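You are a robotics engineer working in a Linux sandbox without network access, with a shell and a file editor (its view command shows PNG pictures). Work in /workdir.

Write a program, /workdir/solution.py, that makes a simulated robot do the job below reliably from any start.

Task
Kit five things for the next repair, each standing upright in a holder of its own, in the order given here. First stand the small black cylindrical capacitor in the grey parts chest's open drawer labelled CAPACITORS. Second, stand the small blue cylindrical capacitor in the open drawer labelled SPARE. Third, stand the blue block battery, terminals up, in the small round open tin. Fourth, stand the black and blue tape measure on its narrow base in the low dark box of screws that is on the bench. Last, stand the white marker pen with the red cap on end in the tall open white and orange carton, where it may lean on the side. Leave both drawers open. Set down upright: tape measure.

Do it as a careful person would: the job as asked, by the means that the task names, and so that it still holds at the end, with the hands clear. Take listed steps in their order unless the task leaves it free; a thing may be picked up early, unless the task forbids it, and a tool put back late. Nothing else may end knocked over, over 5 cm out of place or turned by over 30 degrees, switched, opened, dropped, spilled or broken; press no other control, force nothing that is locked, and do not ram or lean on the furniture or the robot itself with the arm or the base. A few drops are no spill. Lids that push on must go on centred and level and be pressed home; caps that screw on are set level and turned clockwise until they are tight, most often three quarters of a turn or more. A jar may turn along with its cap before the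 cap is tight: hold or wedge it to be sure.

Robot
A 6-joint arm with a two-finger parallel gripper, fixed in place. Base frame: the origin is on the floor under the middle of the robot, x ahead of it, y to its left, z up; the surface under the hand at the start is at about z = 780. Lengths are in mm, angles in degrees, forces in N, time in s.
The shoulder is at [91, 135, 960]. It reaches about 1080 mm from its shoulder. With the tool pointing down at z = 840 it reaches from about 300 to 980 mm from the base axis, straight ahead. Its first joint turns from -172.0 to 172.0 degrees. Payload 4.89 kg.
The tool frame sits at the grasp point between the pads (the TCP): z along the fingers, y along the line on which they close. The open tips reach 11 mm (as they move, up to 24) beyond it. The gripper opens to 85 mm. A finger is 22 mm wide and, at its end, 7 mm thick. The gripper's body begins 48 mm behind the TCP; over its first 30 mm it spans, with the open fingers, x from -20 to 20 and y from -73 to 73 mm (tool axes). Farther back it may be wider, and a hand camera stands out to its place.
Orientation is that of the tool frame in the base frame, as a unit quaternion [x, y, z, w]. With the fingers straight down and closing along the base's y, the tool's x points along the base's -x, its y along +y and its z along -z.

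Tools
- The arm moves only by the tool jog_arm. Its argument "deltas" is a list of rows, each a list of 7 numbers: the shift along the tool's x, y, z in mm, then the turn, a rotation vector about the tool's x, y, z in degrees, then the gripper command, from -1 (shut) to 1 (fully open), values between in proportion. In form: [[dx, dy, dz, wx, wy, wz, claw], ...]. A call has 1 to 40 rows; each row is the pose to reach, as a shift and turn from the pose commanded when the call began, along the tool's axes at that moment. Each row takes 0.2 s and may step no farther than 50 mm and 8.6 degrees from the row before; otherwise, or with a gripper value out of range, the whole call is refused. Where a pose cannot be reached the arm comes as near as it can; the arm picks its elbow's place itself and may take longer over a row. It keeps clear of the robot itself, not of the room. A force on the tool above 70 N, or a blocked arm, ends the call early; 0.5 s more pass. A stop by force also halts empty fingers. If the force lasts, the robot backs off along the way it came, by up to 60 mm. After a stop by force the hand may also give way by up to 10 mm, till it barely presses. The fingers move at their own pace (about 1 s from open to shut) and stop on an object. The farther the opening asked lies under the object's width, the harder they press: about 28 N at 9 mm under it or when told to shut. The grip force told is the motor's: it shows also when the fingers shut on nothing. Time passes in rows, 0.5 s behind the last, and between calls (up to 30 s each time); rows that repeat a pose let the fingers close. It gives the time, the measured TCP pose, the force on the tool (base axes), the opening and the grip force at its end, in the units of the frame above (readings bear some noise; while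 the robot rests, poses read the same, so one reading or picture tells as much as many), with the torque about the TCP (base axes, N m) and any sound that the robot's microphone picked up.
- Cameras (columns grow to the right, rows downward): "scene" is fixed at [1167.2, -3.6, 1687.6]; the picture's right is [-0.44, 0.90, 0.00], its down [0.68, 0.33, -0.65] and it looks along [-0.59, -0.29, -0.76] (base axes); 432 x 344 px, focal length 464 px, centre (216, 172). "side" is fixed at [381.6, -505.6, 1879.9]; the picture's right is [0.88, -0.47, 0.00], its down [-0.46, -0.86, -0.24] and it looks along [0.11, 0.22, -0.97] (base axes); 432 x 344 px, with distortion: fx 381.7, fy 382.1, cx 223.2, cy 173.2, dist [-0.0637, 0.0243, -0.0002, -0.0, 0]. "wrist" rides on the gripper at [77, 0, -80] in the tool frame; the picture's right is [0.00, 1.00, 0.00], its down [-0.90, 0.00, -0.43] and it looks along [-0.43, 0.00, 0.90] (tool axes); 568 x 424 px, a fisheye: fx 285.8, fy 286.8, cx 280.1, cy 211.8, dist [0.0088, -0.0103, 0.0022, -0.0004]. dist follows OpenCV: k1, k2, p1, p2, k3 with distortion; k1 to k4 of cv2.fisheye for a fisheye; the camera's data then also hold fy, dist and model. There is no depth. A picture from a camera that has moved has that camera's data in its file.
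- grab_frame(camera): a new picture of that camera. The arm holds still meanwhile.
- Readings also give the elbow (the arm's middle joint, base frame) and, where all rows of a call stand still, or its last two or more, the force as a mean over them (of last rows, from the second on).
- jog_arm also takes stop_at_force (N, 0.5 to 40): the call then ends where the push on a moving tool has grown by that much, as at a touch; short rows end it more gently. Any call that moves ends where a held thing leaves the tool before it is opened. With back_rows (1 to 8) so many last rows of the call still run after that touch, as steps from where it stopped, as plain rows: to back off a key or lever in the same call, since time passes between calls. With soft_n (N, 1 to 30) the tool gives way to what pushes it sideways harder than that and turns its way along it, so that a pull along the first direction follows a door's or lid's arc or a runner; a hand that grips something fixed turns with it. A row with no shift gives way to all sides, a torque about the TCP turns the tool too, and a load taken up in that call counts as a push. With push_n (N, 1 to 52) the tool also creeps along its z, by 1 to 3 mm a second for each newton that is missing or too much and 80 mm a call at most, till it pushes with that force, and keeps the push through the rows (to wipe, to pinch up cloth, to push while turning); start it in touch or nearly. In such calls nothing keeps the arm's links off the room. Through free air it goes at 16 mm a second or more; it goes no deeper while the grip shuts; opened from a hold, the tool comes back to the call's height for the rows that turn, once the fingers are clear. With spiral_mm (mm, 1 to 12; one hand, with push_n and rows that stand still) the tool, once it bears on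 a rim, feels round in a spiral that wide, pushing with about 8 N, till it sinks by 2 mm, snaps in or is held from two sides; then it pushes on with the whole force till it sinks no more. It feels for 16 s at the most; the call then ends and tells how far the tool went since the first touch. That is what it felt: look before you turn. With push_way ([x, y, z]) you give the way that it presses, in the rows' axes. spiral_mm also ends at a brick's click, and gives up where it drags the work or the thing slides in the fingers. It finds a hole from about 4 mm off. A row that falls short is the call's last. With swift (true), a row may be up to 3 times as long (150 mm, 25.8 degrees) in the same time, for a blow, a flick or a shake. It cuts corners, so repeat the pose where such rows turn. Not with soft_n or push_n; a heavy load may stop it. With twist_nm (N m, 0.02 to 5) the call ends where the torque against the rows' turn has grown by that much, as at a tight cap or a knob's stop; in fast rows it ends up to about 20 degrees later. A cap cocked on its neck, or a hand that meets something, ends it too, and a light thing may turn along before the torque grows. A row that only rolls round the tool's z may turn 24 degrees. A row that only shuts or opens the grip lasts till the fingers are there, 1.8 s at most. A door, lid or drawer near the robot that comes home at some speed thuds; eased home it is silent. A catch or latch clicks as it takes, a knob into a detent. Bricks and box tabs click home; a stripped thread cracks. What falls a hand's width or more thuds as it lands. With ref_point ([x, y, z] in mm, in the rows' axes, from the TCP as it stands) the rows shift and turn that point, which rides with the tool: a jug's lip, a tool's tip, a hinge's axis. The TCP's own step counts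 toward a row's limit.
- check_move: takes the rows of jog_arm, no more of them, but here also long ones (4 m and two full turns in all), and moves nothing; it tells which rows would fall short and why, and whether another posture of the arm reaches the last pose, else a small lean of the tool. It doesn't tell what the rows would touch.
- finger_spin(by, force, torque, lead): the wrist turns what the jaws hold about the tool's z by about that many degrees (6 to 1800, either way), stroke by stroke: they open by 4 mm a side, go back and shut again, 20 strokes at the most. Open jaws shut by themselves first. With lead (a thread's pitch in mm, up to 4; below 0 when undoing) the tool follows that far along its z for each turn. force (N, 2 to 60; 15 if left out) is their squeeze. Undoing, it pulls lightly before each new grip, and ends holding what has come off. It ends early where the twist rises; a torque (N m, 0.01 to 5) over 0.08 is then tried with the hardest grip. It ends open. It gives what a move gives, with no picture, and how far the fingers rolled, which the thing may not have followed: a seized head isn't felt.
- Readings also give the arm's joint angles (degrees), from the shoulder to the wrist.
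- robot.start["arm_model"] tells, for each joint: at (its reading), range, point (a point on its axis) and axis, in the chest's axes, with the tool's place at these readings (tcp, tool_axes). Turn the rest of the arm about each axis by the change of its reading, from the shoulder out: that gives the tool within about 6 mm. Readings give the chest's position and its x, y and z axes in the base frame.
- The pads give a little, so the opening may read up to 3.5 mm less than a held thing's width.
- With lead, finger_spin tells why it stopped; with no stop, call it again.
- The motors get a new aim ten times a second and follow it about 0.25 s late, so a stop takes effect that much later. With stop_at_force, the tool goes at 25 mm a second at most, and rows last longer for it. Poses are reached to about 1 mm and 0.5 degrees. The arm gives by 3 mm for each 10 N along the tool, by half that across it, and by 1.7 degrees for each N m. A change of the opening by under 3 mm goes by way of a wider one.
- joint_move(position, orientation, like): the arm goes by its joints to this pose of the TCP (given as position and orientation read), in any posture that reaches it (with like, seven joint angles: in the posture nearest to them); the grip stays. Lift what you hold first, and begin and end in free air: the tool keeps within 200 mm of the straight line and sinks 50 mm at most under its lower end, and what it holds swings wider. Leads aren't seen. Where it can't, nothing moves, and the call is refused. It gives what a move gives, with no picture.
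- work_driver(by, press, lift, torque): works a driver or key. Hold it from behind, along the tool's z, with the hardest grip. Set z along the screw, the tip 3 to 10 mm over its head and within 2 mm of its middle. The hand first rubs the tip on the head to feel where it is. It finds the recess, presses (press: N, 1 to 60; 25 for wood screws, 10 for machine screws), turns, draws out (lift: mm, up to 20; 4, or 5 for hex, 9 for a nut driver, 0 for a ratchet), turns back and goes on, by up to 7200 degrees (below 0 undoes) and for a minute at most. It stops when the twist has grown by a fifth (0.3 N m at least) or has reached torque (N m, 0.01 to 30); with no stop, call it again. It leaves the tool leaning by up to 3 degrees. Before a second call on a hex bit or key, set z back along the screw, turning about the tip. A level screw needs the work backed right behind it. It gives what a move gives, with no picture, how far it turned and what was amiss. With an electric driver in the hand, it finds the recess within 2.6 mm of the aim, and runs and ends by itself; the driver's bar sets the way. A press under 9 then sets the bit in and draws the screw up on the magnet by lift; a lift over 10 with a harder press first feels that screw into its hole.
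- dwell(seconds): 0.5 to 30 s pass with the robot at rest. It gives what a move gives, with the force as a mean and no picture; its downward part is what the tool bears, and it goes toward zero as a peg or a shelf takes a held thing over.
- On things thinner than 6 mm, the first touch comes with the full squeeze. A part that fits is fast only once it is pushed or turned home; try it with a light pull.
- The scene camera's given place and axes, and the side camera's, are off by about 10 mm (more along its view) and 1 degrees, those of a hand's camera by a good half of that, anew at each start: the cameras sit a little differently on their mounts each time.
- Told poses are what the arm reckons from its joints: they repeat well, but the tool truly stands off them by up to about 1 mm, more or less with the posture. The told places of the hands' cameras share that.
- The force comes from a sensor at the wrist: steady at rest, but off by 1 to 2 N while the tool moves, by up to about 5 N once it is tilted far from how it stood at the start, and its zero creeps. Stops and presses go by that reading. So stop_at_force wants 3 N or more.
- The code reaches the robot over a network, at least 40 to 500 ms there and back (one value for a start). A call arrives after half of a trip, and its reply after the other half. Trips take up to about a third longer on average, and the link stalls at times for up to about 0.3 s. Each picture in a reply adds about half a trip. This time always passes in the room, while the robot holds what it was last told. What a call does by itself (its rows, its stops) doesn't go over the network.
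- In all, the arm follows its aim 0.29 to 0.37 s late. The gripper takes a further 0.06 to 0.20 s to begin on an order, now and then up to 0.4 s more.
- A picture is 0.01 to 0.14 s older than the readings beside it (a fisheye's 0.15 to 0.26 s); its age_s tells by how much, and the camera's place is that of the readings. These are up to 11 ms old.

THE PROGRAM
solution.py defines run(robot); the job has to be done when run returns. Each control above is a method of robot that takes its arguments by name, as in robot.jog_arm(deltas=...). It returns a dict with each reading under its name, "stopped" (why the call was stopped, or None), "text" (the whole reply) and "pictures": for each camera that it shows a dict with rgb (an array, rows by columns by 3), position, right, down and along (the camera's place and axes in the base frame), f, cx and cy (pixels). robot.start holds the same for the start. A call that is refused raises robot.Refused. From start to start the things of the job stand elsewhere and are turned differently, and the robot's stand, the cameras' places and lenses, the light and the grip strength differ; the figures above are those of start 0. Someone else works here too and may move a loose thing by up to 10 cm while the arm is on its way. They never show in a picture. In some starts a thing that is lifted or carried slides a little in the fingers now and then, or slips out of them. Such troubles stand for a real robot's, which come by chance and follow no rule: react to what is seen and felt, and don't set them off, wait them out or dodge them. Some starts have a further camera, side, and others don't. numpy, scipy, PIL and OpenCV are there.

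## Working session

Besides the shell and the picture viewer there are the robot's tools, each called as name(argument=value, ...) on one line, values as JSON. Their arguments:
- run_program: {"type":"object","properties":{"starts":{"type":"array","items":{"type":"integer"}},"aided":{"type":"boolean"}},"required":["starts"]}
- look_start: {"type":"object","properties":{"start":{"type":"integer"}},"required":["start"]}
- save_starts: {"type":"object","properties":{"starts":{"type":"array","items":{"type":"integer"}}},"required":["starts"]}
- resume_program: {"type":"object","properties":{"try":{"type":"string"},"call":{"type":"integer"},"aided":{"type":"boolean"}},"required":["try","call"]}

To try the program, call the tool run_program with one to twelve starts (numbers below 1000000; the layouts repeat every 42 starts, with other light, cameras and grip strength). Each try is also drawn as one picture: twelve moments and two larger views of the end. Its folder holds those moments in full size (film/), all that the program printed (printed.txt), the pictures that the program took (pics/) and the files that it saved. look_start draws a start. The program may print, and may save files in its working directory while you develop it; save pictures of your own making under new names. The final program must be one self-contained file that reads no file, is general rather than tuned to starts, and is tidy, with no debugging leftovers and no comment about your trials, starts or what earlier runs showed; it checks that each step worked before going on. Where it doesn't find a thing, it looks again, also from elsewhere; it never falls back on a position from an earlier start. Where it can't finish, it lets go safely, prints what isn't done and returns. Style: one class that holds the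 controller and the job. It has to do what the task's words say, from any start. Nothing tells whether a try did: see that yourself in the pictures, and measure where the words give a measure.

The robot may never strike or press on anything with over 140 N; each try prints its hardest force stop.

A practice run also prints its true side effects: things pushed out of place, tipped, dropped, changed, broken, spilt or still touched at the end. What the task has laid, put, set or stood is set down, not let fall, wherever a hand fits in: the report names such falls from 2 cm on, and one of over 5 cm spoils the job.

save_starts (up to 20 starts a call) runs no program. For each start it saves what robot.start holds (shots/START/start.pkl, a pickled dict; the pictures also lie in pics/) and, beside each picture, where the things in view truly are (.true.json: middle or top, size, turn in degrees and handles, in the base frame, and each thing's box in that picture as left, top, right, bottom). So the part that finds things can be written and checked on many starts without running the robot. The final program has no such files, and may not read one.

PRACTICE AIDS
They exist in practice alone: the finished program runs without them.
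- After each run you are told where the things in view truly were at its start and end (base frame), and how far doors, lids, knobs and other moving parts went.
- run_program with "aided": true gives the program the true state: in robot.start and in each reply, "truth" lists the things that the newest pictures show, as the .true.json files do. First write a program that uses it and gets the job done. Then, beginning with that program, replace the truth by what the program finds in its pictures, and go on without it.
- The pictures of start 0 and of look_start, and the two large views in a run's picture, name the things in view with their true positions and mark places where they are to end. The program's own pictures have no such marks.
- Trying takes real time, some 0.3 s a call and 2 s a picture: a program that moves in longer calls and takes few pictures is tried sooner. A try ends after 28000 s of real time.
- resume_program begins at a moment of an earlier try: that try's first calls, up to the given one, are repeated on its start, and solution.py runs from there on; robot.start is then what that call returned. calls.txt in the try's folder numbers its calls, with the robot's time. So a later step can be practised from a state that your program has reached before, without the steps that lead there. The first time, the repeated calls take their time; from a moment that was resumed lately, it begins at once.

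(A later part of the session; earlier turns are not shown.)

```bash
cd /workdir; wc -l src/*.py; sed -n 1,330p src/core.py
```

```text
  332 src/aided1.py
  963 src/core.py
  127 src/tail.py
  102 src/vis0.py
   84 src/vis1.py
   86 src/vis2.py
 1694 total
"""Kits five things into their holders, guided by the wrist camera and the force sensor.

Lengths are in mm and angles in degrees, in the base frame.
A pose of the hand is [x, y, z, yaw, tilt, roll]: at tilt 0 the fingers point down and the
camera looks along the heading yaw; a positive tilt swings the fingers toward that heading.
A place of a thing is [x, y, z, yaw]: the middle of its underside and the heading of its length.
The heading of a lying thing points from its foot to its top.
"""
import math
from types import SimpleNamespace as Record

import cv2
import numpy as np
from scipy.spatial.transform import Rotation

STEPS = (('black capacitor', 'CAPACITORS'), ('blue capacitor', 'SPARE'), ('battery', 'tin'),
         ('tape measure', 'screw box'), ('marker', 'carton'))
BENCH = 780.0
STRIP = 350.0
DRAWER_FLOOR = 121.0
UP = np.array([0.0, 0.0, 1.0])

# Survey stations: depth from the bench's edge, height, turn from facing the bench, tilt, roll.
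STATIONS = ((170, 280, 25, -10, 0), (60, 260, -30, 0, 0), (230, 260, 0, -25, 0), (100, 280, 0, 10, 18),
            (230, 270, 40, -25, 0), (80, 280, -40, -10, -15), (200, 260, 0, -20, 0))
# How high over an upright thing's foot the fingertips go, so that they fit its holder.
GRIP_HEIGHT = {'black capacitor': 5, 'blue capacitor': 5, 'battery': 30, 'tape measure': 41}
# The colour that a thing shows over its holder, and the least share of its outline that it fills.
TELLTALE = {'battery': ('blue', 0.3), 'tape measure': ('blue', 0.03), 'marker': ('red', 0.015)}


class Kitter:
    """The controller and the job. InterruptedError means 'look and try again', RuntimeError 'give up'."""

    def __init__(self, robot):
        self.robot = robot
        self.reading = robot.start
        self.pose = np.zeros(6)
        self.pose = self.measured()
        self.grip = 85.0
        self.load = None
        self.mount = np.zeros(6)
        self.bench = None
        self.things = {}
        self.shapes = self.catalogue()
        model = robot.start['arm_model']
        turning = np.any(model['axis'], axis=1)
        self.arm = Record(**{key: np.array(model[key], float)[turning] for key in ('at', 'range', 'point', 'axis')},
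                          tcp=np.array(model['tcp']), tool=np.array(model['tool_axes']).T,
                          chest=np.array(robot.start['chest position']))

    # Geometry

    @staticmethod
    def heading(yaw):
        return np.array([math.cos(math.radians(yaw)), math.sin(math.radians(yaw)), 0.0])

    @staticmethod
    def wrap(angle, period=360.0):
        return (angle + period / 2) % period - period / 2

    @staticmethod
    def axes(pose):
        return Rotation.from_euler('ZYX', [pose[3], 180 - pose[4], pose[5]], degrees=True).as_matrix()

    def frame(self, place):
        return np.array([self.heading(place[3]), self.heading(place[3] + 90), UP])

    def world(self, points, place):
        return np.asarray(points, float) @ self.frame(place) + place[:3]

    def local(self, points, place):
        return (points - place[:3]) @ self.frame(place).T

    @staticmethod
    def block(length, width, *heights):
        return np.array([(i * length / 2, j * width / 2, z) for i in (-1, 1) for j in (-1, 1) for z in heights])

    def rod(self, radius, *heights):
        return np.array([radius * self.heading(a) + z * UP for a in range(0, 360, 15) for z in heights])

    def catalogue(self):
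        """The shape of each thing in each way that it can rest.

        parts: convex outlines that are darker or redder than what lies round them; levels: heights of their edges;
        size: length, width and height; period: the turn after which it looks the same (0 if round);
        dark, blue, red: the range of the first part's mean colour; white: a part that is white.
        """
        def shape(parts, levels, size, period, dark=(0, 1), blue=(0, 1), red=(0, 0.2), white=None):
            return Record(parts=parts, levels=levels, size=np.array(size, float), period=period, white=white,
                          tones=np.array([dark, blue, red]), cue='red' if red[0] else 'dark')

        def laid(points, middle, lift):
            return points[:, [2, 1, 0]] + [-middle, 0, lift]

        block, rod = self.block, self.rod
        can, cell = rod(8, 0, 25.3), block(25.5, 17, 0, 44.5)
        arch = [(34.6 * math.cos(a), 33 + 33.3 * math.sin(a)) for a in np.linspace(0, math.pi, 13)]
        case = np.array([(x, y, z) for x, z in [(-34.6, 0), (34.6, 0)] + arch for y in (-15.4, 15.4)])
        shapes = {name: {'up': shape([can], (0, 25.3), (16, 16, 36), 0, (0.38, 1), blue),
                         'side': shape([laid(can, 12.6, 8)], (8,), (25, 16, 16), 180, (0.45, 1), blue)}
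                  for name, blue in (('black capacitor', (0, 0.04)), ('blue capacitor', (0.08, 0.6)))}
        blue = (0.3, 1)
        shapes['battery'] = {
            'up': shape([cell], (0, 44.5), (26, 17.5, 48), 180, blue=blue),
            'edge': shape([laid(cell, 22.3, 12.8)], (0, 25.5), (45, 17.5, 26), 180, blue=blue),
            'side': shape([laid(cell[:, [1, 0, 2]], 22.3, 8.5)], (0, 17), (45, 26, 17.5), 180, blue=blue)}
        shapes['tape measure'] = {
            'up': shape([case], (0, 33, 50), (72, 32, 67), 180, (0.5, 1), (0.05, 0.5)),
            'side': shape([laid(case[:, [1, 0, 2]], 33.2, 16)], (0.6, 31.4), (67, 70, 32), 360, (0.4, 1), (0.05, 0.6))}
        shapes['marker'] = {
            'side': shape([laid(rod(8.3, 22, 66), 0, 9), laid(rod(7.4, -67, -61.6), 0, 9)], (9,),
                          (135, 18, 18), 360, red=(0.55, 1), white=laid(rod(8, -60, 18), 0, 9)),
            'up': shape([block(44, 44, 120, 136)], (), (18, 18, 135), 0)}
        shapes['tin'] = {'up': shape([rod(23.6, 0, 37.7)], (0, 37.7), (48, 48, 38), 0, (0.58, 1), (0, 0.05))}
        shapes['screw box'] = {'up': shape([np.vstack([block(106, 68, 0, 28), block(98, 54, 54)])], (0, 28, 54),
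                                           (112, 72, 54), 180, (0.5, 1))}
        shapes['carton'] = {'up': shape([block(49, 49, 119)], (119,), (62, 62, 120), 90, (0.45, 1), (0, 0.05))}
        shapes['chest'] = {'up': shape([block(160, 291, 166)], (166,), (160, 291, 166), 180, (0.45, 1), (0.04, 0.6))}
        shapes['knob'] = {'up': shape([laid(rod(6.4, 0, 6.4), 3.2, 134)], (134,), (7, 13, 141), 0, (0.4, 1))}
        return shapes

    def thing(self, name, rest, place):
        shape = self.shapes[name][rest]
        return Record(name=name, rest=rest, place=np.array(place, float), shape=shape, size=shape.size,
                      round=shape.period == 0)

    @staticmethod
    def fixture(place, size):
        return Record(place=np.array(place, float), size=np.array(size, float), round=False, shape=None)

    def beside(self, thing, points):
        """How far the points lie from a thing's footprint, below zero within it."""
        corner = thing.size[0] / 2 if thing.round else 0
        beyond = np.abs(self.local(points, thing.place)[..., :2]) - thing.size[:2] / 2 + corner
        return np.linalg.norm(np.maximum(beyond, 0), axis=-1) + np.minimum(beyond.max(-1), 0) - corner

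    # The arm

    def measured(self):
        upright = Rotation.from_matrix(self.axes([0, 0, 0, self.pose[3], 0, 0]))
        turn = (upright.inv() * Rotation.from_quat(self.reading['orientation'])).as_euler('ZYX', degrees=True)
        return np.array([*self.reading['position'], self.pose[3] - turn[0], -turn[1], turn[2]])

    def rows(self, poses):
        back = self.axes(self.pose).T
        return [[*map(float, back @ (pose[:3] - self.pose[:3])),
                 *map(float, Rotation.from_matrix(back @ self.axes(pose)).as_rotvec(degrees=True)),
                 float(self.grip / 42.5 - 1)] for pose in poses]

    def send(self, poses, **limits):
        """Runs through the poses and tells whether the hand got there."""
        for first in range(0, len(poses), 40):
            part = poses[first:first + 40]
            self.reading = self.robot.jog_arm(deltas=self.rows(part), **limits)
            self.pose = np.array(part[-1], float)
            error = self.measured() - self.pose
            short = bool(self.reading['stopped']) or np.linalg.norm(error[:3]) > 6
            self.pose += error * (1 if short else 0.5)
            if self.load:
                self.check_load()
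            if short:
                return False
        return True

    def check_load(self):
        load = self.load
        if self.reading['opening'] < load.width - 6 or 'left the tool' in (self.reading['stopped'] or ''):
            self.load = None
            load.thing.place[:2] = (self.pose[:3] + self.axes(self.pose) @ load.cloud.mean(0))[:2]
            raise InterruptedError(f'the {load.thing.name} slipped out of the fingers')

    def move(self, *goals, pace=1.0):
        """Goes by straight, eased legs through the goals and comes to rest."""
        poses = [self.pose]
        for goal in goals:
            start = poses[-1]
            way = np.array(goal, float) - start
            rows = max(np.linalg.norm(way[:3]) / 45 / pace, np.linalg.norm(way[3:]) / 7.5)
            steps = np.ones(1) if rows < 0.3 else np.r_[0.3, 0.7, np.ones(max(math.ceil(rows) - 2, 0)), 0.7, 0.3]
            poses += [start + share * way for share in np.cumsum(steps) / steps.sum()]
        if not self.send(poses[1:] + poses[-1:] * 2):
            raise InterruptedError('the arm did not get there')

    def creep(self, z, step=5.0, force=6.0):
        """Goes slowly up or down to a height and tells whether it met something on the way."""
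        count = max(1, math.ceil(abs(z - self.pose[2]) / step))
        heights = np.linspace(self.pose[2], z, count + 1)[1:]
        return not self.send([self.at_height(self.pose, h) for h in heights], stop_at_force=force)

    def set_grip(self, opening):
        self.grip = min(opening, 85.0)
        self.send([self.pose] * 3)

    @staticmethod
    def at_height(pose, z):
        return np.r_[pose[:2], z, pose[3:]]

    def bearing(self, point):
        return math.degrees(math.atan2(point[1], point[0] - self.arm.point[0][0]))

    def links(self, pose):
        """Points on the six joints with the hand at a pose, or None where it is out of easy reach."""
        arm, wanted = self.arm, self.axes(pose)
        angles = arm.at.copy()
        angles[0] = self.bearing(pose) - 15
        angles[5] = angles[0] - pose[3]
        for _ in range(25):
            turn, shift, points, axes = np.eye(3), arm.chest, [], []
            for point, axis, angle in zip(arm.point, arm.axis, np.radians(angles - arm.at)):
                points.append(turn @ point + shift)
                axes.append(turn @ axis)
                step = cv2.Rodrigues(axis * angle)[0]
                turn, shift = turn @ step, turn @ (point - step @ point) + shift
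            tcp = turn @ arm.tcp + shift
            error = np.r_[pose[:3] - tcp, 300 * cv2.Rodrigues(wanted @ (turn @ arm.tool).T)[0].ravel()]
            if np.linalg.norm(error) < 0.5:
                free = np.all((angles > arm.range[:, 0] + 10) & (angles < arm.range[:, 1] - 8))
                return np.array(points) if free else None
            jacobian = np.hstack([np.cross(axes, tcp - np.array(points)), 300 * np.array(axes)]).T
            change = np.degrees(np.linalg.solve(jacobian.T @ jacobian + 25 * np.eye(6), jacobian.T @ error))
            angles += change * min(1, 25 / np.abs(change).max())
        return None

    # Room for the hand

    @staticmethod
    def tip(opening):
        """How far the fingertips stand beyond the TCP."""
        return math.sqrt(57.5 ** 2 - (opening / 2 - 5.7) ** 2) - 33

    def hand(self, opening):
        """Points on the fingers, the gripper's body and the camera, in the tool frame."""
        inner, tip = opening / 2, self.tip(opening)
        outer, back = 62 + opening / 12, -63 - opening / 3.5
        finger = [(11, inner, tip), (11, inner + 7.5, tip), (11, inner + 18, tip - 24), (14, inner + 31, tip - 47),
                  (20, outer, back), (20, outer, back - 10)]
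        points = [(i * x, j * y, z) for a, b in zip(finger, finger[1:]) for x, y, z in np.linspace(a, b, 4)
                  for i in (-1, 0, 1) for j in (-1, 1)]
        points += [(x, y, -60) for x in (-20, 0, 20) for y in range(-30, 31, 15)]
        points += [42 * self.heading(a) + z * UP for a in range(0, 360, 30) for z in range(-85, -290, -20)]
        points += [(x, y, z) for x in (-56, -38) for y in (-18, 0, 18) for z in (-58, -85, -112)]
        points += [(x, y, z) for x in (58, 80, 104) for y in (-18, 0, 18) for z in (-68, -90, -115)]
        return np.array(points, float)

    def burden(self):
        """Points on the hand and on what it holds."""
        return np.vstack([self.hand(self.load.width), self.load.cloud]) if self.load else self.hand(self.grip)

    def obstacles(self, skip=()):
        return [thing for thing in self.things.values()
                if not any(thing is other for other in skip) and not (self.load and thing is self.load.thing)]

    def gap(self, points, skip=()):
        return min((np.maximum(self.beside(thing, points), points[:, 2] - thing.place[2] - thing.size[2]).min()
                    for thing in self.obstacles(skip)), default=99.0)

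    def clear_height(self, start, goal):
        """The lowest height of the TCP at which the hand and its load pass over everything on a leg."""
        way, cloud = goal - start, self.burden()
        count = 2 + int(np.linalg.norm(way[:2]) / 20 + np.linalg.norm(way[3:]) / 10)
        points = np.vstack([cloud @ self.axes(pose).T + [*pose[:2], 0] for pose in np.linspace(start, goal, count)])
        ground = np.full(len(points), BENCH + (10 if self.load else 125))
        for thing in self.obstacles():
            over = self.beside(thing, points) < 15
            ground[over] = np.maximum(ground[over], thing.place[2] + thing.size[2])
        return (ground - points[:, 2]).max() + 20

    def above(self, pose):
        return self.at_height(pose, max(pose[2], self.clear_height(pose, pose)))

    def route(self, *goals):
        """Poses that lead over all things from here through the goals, each leg no higher than it needs."""
        poses, start = [], self.pose
        for goal in goals:
            z = self.clear_height(start, goal)
            poses += [self.at_height(start, z), self.at_height(goal, z)]
            start = goal
        return poses

    def reachable(self, poses):
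        between = [pose for a, b in zip(poses, poses[1:]) for pose in np.linspace(a, b, 4)[1:]]
        return all(self.links(pose) is not None for pose in poses[:1] + between)

    def travel(self, goal):
        """Takes the empty hand over all things to a pose, or to above it where that lies lower."""
        start, end = self.route(goal)
        self.move(*([start] if start[2] > self.pose[2] else []), self.at_height(end, max(end[2], goal[2])))

    def choose(self, options, opening, skip=(), accept=None):
        """The cheapest option whose pose leaves room round the hand and lies within reach."""
        ranked = []
        for option in options:
            gap = self.gap(self.hand(opening(option)) @ self.axes(option.pose).T + option.pose[:3], skip)
            if gap > 1.5:
                ranked.append((option.cost - min(gap, 12), option))
        for _, option in sorted(ranked, key=lambda entry: entry[0]):
            joints = self.links(option.pose)
            if joints is None or self.links(self.above(option.pose)) is None:
                continue
            wrist = np.vstack([np.linspace(joints[3], joints[4], 4), np.linspace(joints[4], joints[5], 3)])
            if self.gap(wrist) > 65 and (accept is None or accept(option)):
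                return option
        return None

    def yaws(self, point, step, phase=0.0):
        """The headings of the hand, a step apart, that the wrist can take at a point."""
        bearing = self.bearing(point)
        first = bearing - 180 + (phase - bearing + 180) % step
        return np.arange(first, bearing + 150, step)

    def room(self, points):
        """How far points on the bench lie from its edges and from anything on it."""
        cells = (self.local(points, self.bench.place)[..., :2] - self.bench.corner) / 4
        room = self.sample(self.bench.room, cells)
        return np.min([room] + [self.beside(thing, points) for thing in self.obstacles()], axis=0)

    def strip(self, cell):
        """A grid over the front strip of the bench, where the loose things are."""
        return self.grid(self.bench.place, (STRIP / 2 + 10, self.bench.length / 2), cell)

    def grid(self, place, half, cell):
        x, y = np.meshgrid(*(np.arange(-h, h + cell, cell) for h in half))
        return self.world(np.dstack([x, y, 0 * x]), place)

    # Pictures

    def shoot(self):
        picture = self.robot.grab_frame(camera='wrist')['pictures']['wrist']
        return picture, self.pose.copy(), self.reading['opening']
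```

```bash
cd /workdir; sed -n 330,680p src/core.py
```

```text
        return picture, self.pose.copy(), self.reading['opening']

    def look(self):
        return self.view(*self.shoot())

    def view(self, picture, pose, opening):
        """A picture with its camera, its colour cues against the bench's white, and a mask of the fingers."""
        left, _, right = np.linalg.svd(np.array([picture['right'], picture['down'], picture['along']]).T)
        told = left @ right
        view = Record(eye=picture['position'] + told @ self.mount[:3],
                      axes=told @ Rotation.from_rotvec(self.mount[3:], degrees=True).as_matrix(),
                      centre=np.array([picture['cx'], picture['cy']]), focal=np.array([picture['f'], picture['fy']]),
                      lens=[*picture['dist'][::-1], 1], grey=cv2.cvtColor(picture['rgb'], cv2.COLOR_RGB2GRAY))
        rgb = cv2.GaussianBlur(picture['rgb'].astype(np.float32), (0, 0), 0.6)
        least = rgb.min(2)
        low, high = np.percentile(least, [80, 97])
        red, green, blue = (rgb / rgb[(least >= low) & (least <= high)].mean(0)).transpose(2, 0, 1)
        view.ink = np.clip(1 - np.minimum(red, np.minimum(green, blue)), 0, 1)
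        view.blue = np.clip(2.5 * (blue - red) / (blue + red + 0.15), 0, 1)
        view.red = np.clip(2 * (red - green) / (red + green + 0.15), 0, 1)
        view.dark = np.clip(view.ink - view.red, 0, 1)
        rows, columns = np.indices(least.shape)
        view.seen = np.float32(np.hypot(columns - picture['cx'], rows - picture['cy']) < 1.04 * picture['f'])
        inner, tip = opening / 2, self.tip(opening)
        limbs = ([(13, inner - 1.5, tip + 2), (13, inner + 9, tip + 2), (15, inner - 1.5, tip - 50),
                  (16, inner + 33, tip - 48)],
                 [(18, inner + 8, tip - 36), (18, inner + 36, tip - 44), (22, 68, -75), (22, 0, -60)])
        hidden = [np.array([(i * x, side * y, z) for x, y, z in limb for i in (-1, 1)])
                  for limb in limbs for side in (-1, 1)]
        for corners in hidden + ([self.load.cloud] if self.load else []):
            points = np.linspace(corners[:, None], corners[None], 4).reshape(-1, 3) @ self.axes(pose).T + pose[:3]
            cv2.fillConvexPoly(view.seen, cv2.convexHull(np.int32(self.project(view, points))), 0)
        return view

    @staticmethod
    def project(view, points):
        ray = (points - view.eye) @ view.axes
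        radius = np.hypot(ray[..., 0], ray[..., 1]) + 1e-9
        angle = np.arctan2(radius, ray[..., 2])
        scale = angle * np.polyval(view.lens, angle ** 2) / radius
        return view.centre + view.focal * ray[..., :2] * scale[..., None]

    @staticmethod
    def rays(view, pixels):
        flat = (pixels - view.centre) / view.focal
        angle = radius = np.linalg.norm(flat, axis=1, keepdims=True) + 1e-9
        for _ in range(6):
            angle = radius / np.polyval(view.lens, angle ** 2)
        return np.hstack([flat / radius * np.sin(angle), np.cos(angle)])

    @staticmethod
    def sample(image, pixels):
        where = np.float32(pixels).reshape(-1, pixels.shape[-2], 2)
        return cv2.remap(image, where, None, cv2.INTER_LINEAR).reshape(pixels.shape[:-1])

    def least_ink(self, views, points):
        """The least ink that any view shows at the points; 1 where none sees them."""
        ink = np.ones(points.shape[:-1], np.float32)
        for view in views:
            pixels = self.project(view, points)
            ink = np.minimum(ink, np.where(self.sample(view.seen, pixels) > 0.99, self.sample(view.ink, pixels), 1))
        return ink

    def calibrate(self, views):
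        """Finds how the camera sits on its mount, so that the rays to matching features meet."""
        sift, matcher, features = cv2.SIFT_create(contrastThreshold=0.02), cv2.BFMatcher(), []
        for view in views:
            keys, codes = sift.detectAndCompute(view.grey, cv2.erode(np.uint8(view.seen), np.ones((25, 25), np.uint8)))
            features.append((self.rays(view, np.array([key.pt for key in keys])), codes))
        pairs = [(i, j, features[i][0][best.queryIdx], features[j][0][best.trainIdx])
                 for i in range(len(views)) for j in range(i) if np.linalg.norm(views[i].eye - views[j].eye) > 30
                 for best, second in matcher.knnMatch(features[i][1], features[j][1], k=2)
                 if best.distance < 0.75 * second.distance]
        if len(pairs) < 100:
            raise RuntimeError('the pictures have too little in common to set up the camera')
        first, second, rays1, rays2 = map(np.array, zip(*pairs))
        eyes, axes = np.array([view.eye for view in views]), np.array([view.axes for view in views])

        def misses(unknown):
            jitter = unknown[6:].reshape(-1, 6)
            eye = eyes + axes @ unknown[:3] + jitter[:, :3]
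            turn = axes @ Rotation.from_rotvec(unknown[3:6] + jitter[:, 3:], degrees=True).as_matrix()
            base = eye[second] - eye[first]
            ray1, ray2 = np.einsum('nij,nj->ni', turn[first], rays1), np.einsum('nij,nj->ni', turn[second], rays2)
            normal1, normal2 = np.cross(base, ray1), np.cross(base, ray2)
            return views[0].focal[0] * (normal1 * ray2).sum(1) / np.sqrt((normal1 ** 2 + normal2 ** 2).sum(1))

        spread = np.r_[7, 7, 10, [0.7] * 3, np.tile([0.5] * 3 + [0.17] * 3, len(views))]
        unknown = np.zeros(len(spread))
        for scale in (6, 4, 2, 1, 0.6, 0.5, 0.5):
            miss = misses(unknown)
            weight = (np.abs(miss) < 5 * scale) / np.hypot(scale, miss)
            slope = np.array([(misses(unknown + step) - miss) * weight / 1e-3 for step in 1e-3 * np.eye(len(spread))])
            unknown -= np.linalg.solve(slope @ slope.T + np.diag(spread ** -2.0),
                                       slope @ (miss * weight) + unknown / spread ** 2)
        self.mount += unknown[:6]

    # Finding things by their outlines

    def outline(self, view, points):
        """Points round the silhouette of a convex part that the view sees, their pixels and outward normals."""
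        ray = (points - view.eye) @ view.axes
        if ray[:, 2].min() < 10:
            return None
        corners = cv2.convexHull(np.float32(ray[:, :2] / ray[:, 2:]), returnPoints=False).ravel()
        ring = points[np.r_[corners, corners[0]]]
        run = np.r_[0, np.cumsum(np.linalg.norm(np.diff(self.project(view, ring), axis=0), axis=1))]
        stops = (np.arange(48) + 0.5) / 48 * run[-1]
        rim, ahead = (np.stack([np.interp(at, run, column) for column in ring.T], 1) for at in (stops, stops + 0.05))
        pixels = self.project(view, rim)
        along = self.project(view, ahead) - pixels
        normals = along[:, ::-1] * [1, -1] / (np.linalg.norm(along, axis=1, keepdims=True) + 1e-9)
        seen = self.sample(view.seen, pixels) > 0.99
        if seen.sum() < 12:
            return None
        return Record(view=view, points=rim[seen], pixels=pixels[seen], normals=normals[seen], middle=pixels.mean(0))

    def outlines(self, views, parts):
        return [line for view in views for part in parts if (line := self.outline(view, part))]

    def contrast(self, line, cue, reach):
        """The fall of a cue outward across an outline, at half-pixel offsets from it, and its value outside."""
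        offsets = np.arange(-reach - 1.5, reach + 1.6, 0.5)[:, None]
        cut = self.sample(getattr(line.view, cue), line.pixels[:, None] + line.normals[:, None] * offsets)
        outside = (cut[:, 4:-2] + cut[:, 5:-1] + cut[:, 6:]) / 3
        return (cut[:, :-6] + cut[:, 1:-5] + cut[:, 2:-4]) / 3 - outside, outside

    def fit(self, thing, views, spans=(5, 2, 0.6)):
        """Shifts and turns a thing until its outlines lie on the edges in the views."""
        swing = 0 if thing.round else 115 / np.linalg.norm(thing.size[:2])
        reach = 24
        for span in spans:
            lines = self.outlines(views, [self.world(part, thing.place) for part in thing.shape.parts])
            if not lines:
                return
            edges = np.clip(np.vstack([self.contrast(line, thing.shape.cue, reach)[0] for line in lines]), -0.1, 0.4)
            slopes = np.vstack([np.stack([
                ((self.project(line.view, line.points + nudge) - line.pixels) * line.normals).sum(1)
                for nudge in ([1, 0, 0], [0, 1, 0], np.cross(np.radians(UP), line.points - thing.place[:3]))], 1)
                for line in lines])
            steps = np.linspace(-span, span, 9)
            changes = np.array(np.meshgrid(steps, steps, np.unique(steps * swing))).reshape(3, -1)
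            columns = np.clip(2 * (slopes @ changes + reach), 0, 4 * reach)
            where = np.dstack([columns, np.indices(columns.shape)[0]])
            thing.place[[0, 1, 3]] += changes[:, self.sample(edges, where).mean(0).argmax()]

    def mean_inside(self, lines, cue):
        rings = np.array([0.3, 0.55, 0.8])[:, None, None]
        return np.hstack([self.sample(getattr(line.view, cue), line.middle + rings * (line.pixels - line.middle))
                          for line in lines]).mean()

    def score(self, thing, views):
        """From 0 to 1: the share of a thing's outlines that lies on edges, less for each wrong colour."""
        shape = thing.shape
        main, *others = (self.outlines(views, [self.world(part, thing.place)]) for part in shape.parts)
        if not main:
            return 0.0
        shares = []
        for line in sum(others, main):
            fall, outside = self.contrast(line, shape.cue, 1)
            shares += list(np.clip((fall / (0.16 * np.clip(1.1 - outside, 0.45, 1))).max(1), -0.3, 1))
        colour = np.array([self.mean_inside(main, cue) for cue in ('dark', 'blue', 'red')])
        wrong = np.abs(colour - np.clip(colour, *shape.tones.T)).sum()
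        if shape.white is not None and (white := self.outlines(views, [self.world(shape.white, thing.place)])):
            wrong += max(self.mean_inside(white, 'ink') - 0.42, 0)
        return max(np.mean(shares), 0) * max(1 - wrong / 0.25, 0)

    def proposals(self, shape, views, points, allowed):
        """The places on a 2 mm grid where edges and colour, seen from above, best match a shape."""
        cue = ('dark', 'blue', 'red')[np.argmax(shape.tones[:, 0] * [1, 2, 2])]
        fields = []
        for level in shape.levels:
            total = np.zeros((4, *points.shape[:2]), np.float32)
            for view in views:
                pixels = self.project(view, points + level * UP)
                down, across = np.gradient(cv2.GaussianBlur(self.sample(getattr(view, shape.cue), pixels), (0, 0), 0.7))
                norm = np.hypot(down, across) + 0.07
                seen = self.sample(view.seen, pixels) > 0.99
                total += np.array([across / norm, down / norm, self.sample(getattr(view, cue), pixels), seen]) * seen
            fields.append(total[:3] / np.maximum(total[3], 1))
        half = int(np.linalg.norm(shape.size[:2]) / 4) + 3
        best, turns = np.zeros(allowed.shape, np.float32), np.zeros(allowed.shape)
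        for turn in range(0, shape.period or 1, 6):
            edge, tones = 0, []
            for level, field in zip(shape.levels, fields):
                for part in shape.parts:
                    section = self.world(part[np.abs(part[:, 2] - level) < 0.5], [0, 0, 0, turn])[:, :2]
                    mask = np.zeros((2 * half + 1,) * 2, np.float32)
                    cv2.fillConvexPoly(mask, cv2.convexHull(np.int32(8 * section + 16 * half)), 1, shift=4)
                    down, across = np.gradient(mask)
                    edge += (cv2.filter2D(field[0], -1, across) + cv2.filter2D(field[1], -1, down)
                             ) / np.hypot(down, across).sum()
                    tones.append(cv2.filter2D(field[2], -1, mask / mask.sum()))
            match = edge * np.minimum(np.mean(tones, axis=0), 0.45) * allowed
            turns[match > best] = turn
            best = np.maximum(best, match)
        way = points[0, 1] - points[0, 0]
        places = []
        while len(places) < 16 and best.max() > 0:
            cell = np.unravel_index(best.argmax(), best.shape)
            places.append(np.r_[points[cell], math.degrees(math.atan2(way[1], way[0])) + turns[cell]])
            cv2.circle(best, (int(cell[1]), int(cell[0])), 5, 0, -1)
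        return places

    def sightings(self, name, rests, views, points, skip=()):
        """Places on a grid, off the known things, where a thing may be, with their scores, the best first."""
        allowed = np.ones(points.shape[:2], bool)
        for other in self.obstacles(skip):
            if other.shape:
                allowed &= (self.beside(other, points) > 3) | (abs(other.place[2] - points[0, 0, 2]) > 20)
        found = []
        for rest in rests:
            for place in self.proposals(self.shapes[name][rest], views, points, allowed):
                thing = self.thing(name, rest, place)
                self.fit(thing, views)
                thing.score = self.score(thing, views)
                found.append(thing)
        return sorted(found, key=lambda thing: -thing.score)

    def around(self, point, radius):
        return self.grid(np.r_[point[:3], self.bench.place[3]], (radius, radius), 2)

    def confirm(self, thing, views):
        """Refines a thing's place in new views, and tells whether it is still there."""
        same = self.thing(thing.name, thing.rest, thing.place)
        self.fit(same, views, (4, 1.5, 0.5))
        score = self.score(same, views)
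        rivals = self.sightings(thing.name, [thing.rest], views, self.around(thing.place, 110), [thing])
        if score < 0.45 or (rivals and rivals[0].score > score + 0.12):
            return False
        thing.place = same.place
        return True

    def shows(self, view, points, cue):
        """The share of a convex part's silhouette that has a clear colour."""
        mask = np.zeros_like(view.seen)
        cv2.fillConvexPoly(mask, cv2.convexHull(np.int32(self.project(view, points))), 1)
        mask *= view.seen
        return (mask * (getattr(view, cue) > 0.4)).sum() / (mask.sum() + 1)

    # The survey

    def find_bench(self, views):
        """Finds the straight edge of the white bench top that faces the robot."""
        points = self.grid([550, 0, BENCH, 0], (500, 800), 4)
        white = cv2.morphologyEx(np.uint8(self.least_ink(views, points) < 0.3), cv2.MORPH_OPEN, np.ones((7, 7), np.uint8))
        _, labels, stats, _ = cv2.connectedComponentsWithStats(white)
        if stats[1:, cv2.CC_STAT_AREA].max(initial=0) < 3000:
            raise RuntimeError('no bench in sight')
        top = points[labels == 1 + stats[1:, cv2.CC_STAT_AREA].argmax()]

        def edge_length(yaw):
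            depth = top @ self.heading(yaw)
            return (depth < depth.min() + 16).sum() * (depth.min() > 150)

        yaw = max(np.arange(-100, 100, 0.5), key=edge_length)
        depth, along, _ = self.local(top, np.array([0, 0, 0, yaw])).T
        front = depth.min()
        first, last = along.min() - 10, min(along.max() + 10, math.sqrt(950 ** 2 - front ** 2))
        middle = self.world([front + STRIP / 2, (first + last) / 2, BENCH], [0, 0, 0, yaw])
        self.bench = Record(place=np.r_[middle, yaw], length=last - first)

    def station(self, along, depth, height, turn, tilt, roll=0):
        """A pose over the bench, by the distances from its right end and from its front edge."""
        point = self.world([depth - STRIP / 2, along - self.bench.length / 2, height], self.bench.place)
        return np.r_[point, self.bench.place[3] + turn, tilt, roll]

    def sweep(self, shift=0):
        """Pictures of the whole front strip, from many sides."""
        shots = []
        alongs = np.linspace(self.bench.length - 280, 110, len(STATIONS))
        for along, station in zip(alongs, np.roll(STATIONS, shift, axis=0)):
            pose = self.station(along, *station)
            if self.links(pose) is not None:
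                self.travel(pose)
                shots.append(self.shoot())
        return shots

    def survey(self):
        """Finds the bench, sets up the camera, and finds the drawers, the things and their holders."""
        shots = [(self.robot.start['pictures']['wrist'], self.pose.copy(), self.reading['opening'])]
        self.move(self.pose + [0, 0, 0, 0, -25, 0])
        shots.append(self.shoot())
        self.find_bench([self.view(*shot) for shot in shots])
        shots += self.sweep()
        back = []
        for along, depth, tilt in ((110, 400, 10), (250, 430, 5)):
            self.travel(self.station(along, depth, 270, 0, tilt))
            back.append(self.shoot())
        self.calibrate([self.view(*shot) for shot in shots + back])
        views = [self.view(*shot) for shot in shots + back]
        for along in np.arange(390, self.bench.length, 140):
            if self.find_drawers(views[len(shots):]):
                break
            pose = self.station(along, 400, 280, 0, 10)
            if self.links(pose) is None:
                break
            self.travel(pose)
            views.append(self.look())
        if 'SPARE' not in self.things:
            raise RuntimeError('the two open drawers were not found')
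        free = np.uint8(self.least_ink(views, self.strip(4)) < 0.35)
        self.bench.room = 4 * cv2.distanceTransform(np.pad(free, 1), cv2.DIST_L2, 5)[1:-1, 1:-1]
        self.bench.corner = self.local(self.strip(4)[0, 0], self.bench.place)[:2]
        missing = self.find_loose(views[:len(shots)])
        if missing:
            missing = self.find_loose([self.view(*shot) for shot in self.sweep(3)])
        if missing:
            raise RuntimeError('not found: ' + ', '.join(missing))

    def find_loose(self, views):
        """Gives each loose thing its best free sighting, the surest first, and names those still missing."""
        names = [name for step in STEPS for name in step if name not in self.things]
        found = [thing for name in names
                 for thing in self.sightings(name, ['side' if name == 'marker' else 'up'], views, self.strip(2))]
        for thing in sorted(found, key=lambda thing: -thing.score):
            apart = all(self.beside(other, thing.place[:3]) > 3 and self.beside(thing, other.place[:3]) > 3
                        for other in self.obstacles() if other.shape)
            if thing.score > 0.6 and thing.name not in self.things and apart:
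                self.things[thing.name] = thing
        return [name for name in names if name not in self.things]

    def find_drawers(self, views):
        """Finds the chest's top and the knobs that stand out from it, and reads the labels over them."""
        inward = self.bench.place[3]
        under = np.mean([view.eye for view in views[-2:]], axis=0) + 300 * self.heading(inward)
        chests = self.sightings('chest', ['up'], views[-2:], self.around(np.r_[under[:2], BENCH], 260))
        if not chests or chests[0].score < 0.55:
            return False
        chest = chests[0]
        yaw = chest.place[3] = inward + self.wrap(chest.place[3] - inward, 180)
        front = np.r_[self.world([-200, 0, 0], chest.place), yaw]
        knobs = []
        for knob in self.sightings('knob', ['up'], views[-2:], self.grid(front, (40, 130), 2)):
            if knob.score > 0.55 and all(np.linalg.norm(knob.place[:2] - other.place[:2]) > 70 for other in knobs):
                knobs.append(knob)
        if len(knobs) < 2:
            return False
        places = [np.r_[self.world([66, 0, 0], np.r_[knob.place[:3], yaw]), yaw] for knob in knobs[:2]]
        short, long = sorted(places, key=lambda place: self.word_length(views[-2:], place))
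        self.things.update(SPARE=self.fixture(short, (140, 88, 161)), CAPACITORS=self.fixture(long, (140, 88, 161)),
                           chest=self.fixture(chest.place, chest.size))
        for side in (-1, 1):
            behind = np.r_[self.world([-30, side * 680, 0], chest.place), yaw]
            self.things['back of the bench', side] = self.fixture(behind, (440, 1000, 230))
        return True

    def word_length(self, views, drawer):
        """The length of the word on a drawer's label, as a multiple of its height."""
        view = min(views, key=lambda view: abs(self.local(view.eye, drawer)[1]))
        across, up = np.meshgrid(np.arange(-34, 34, 0.5), np.arange(142, 158, 0.5))
```

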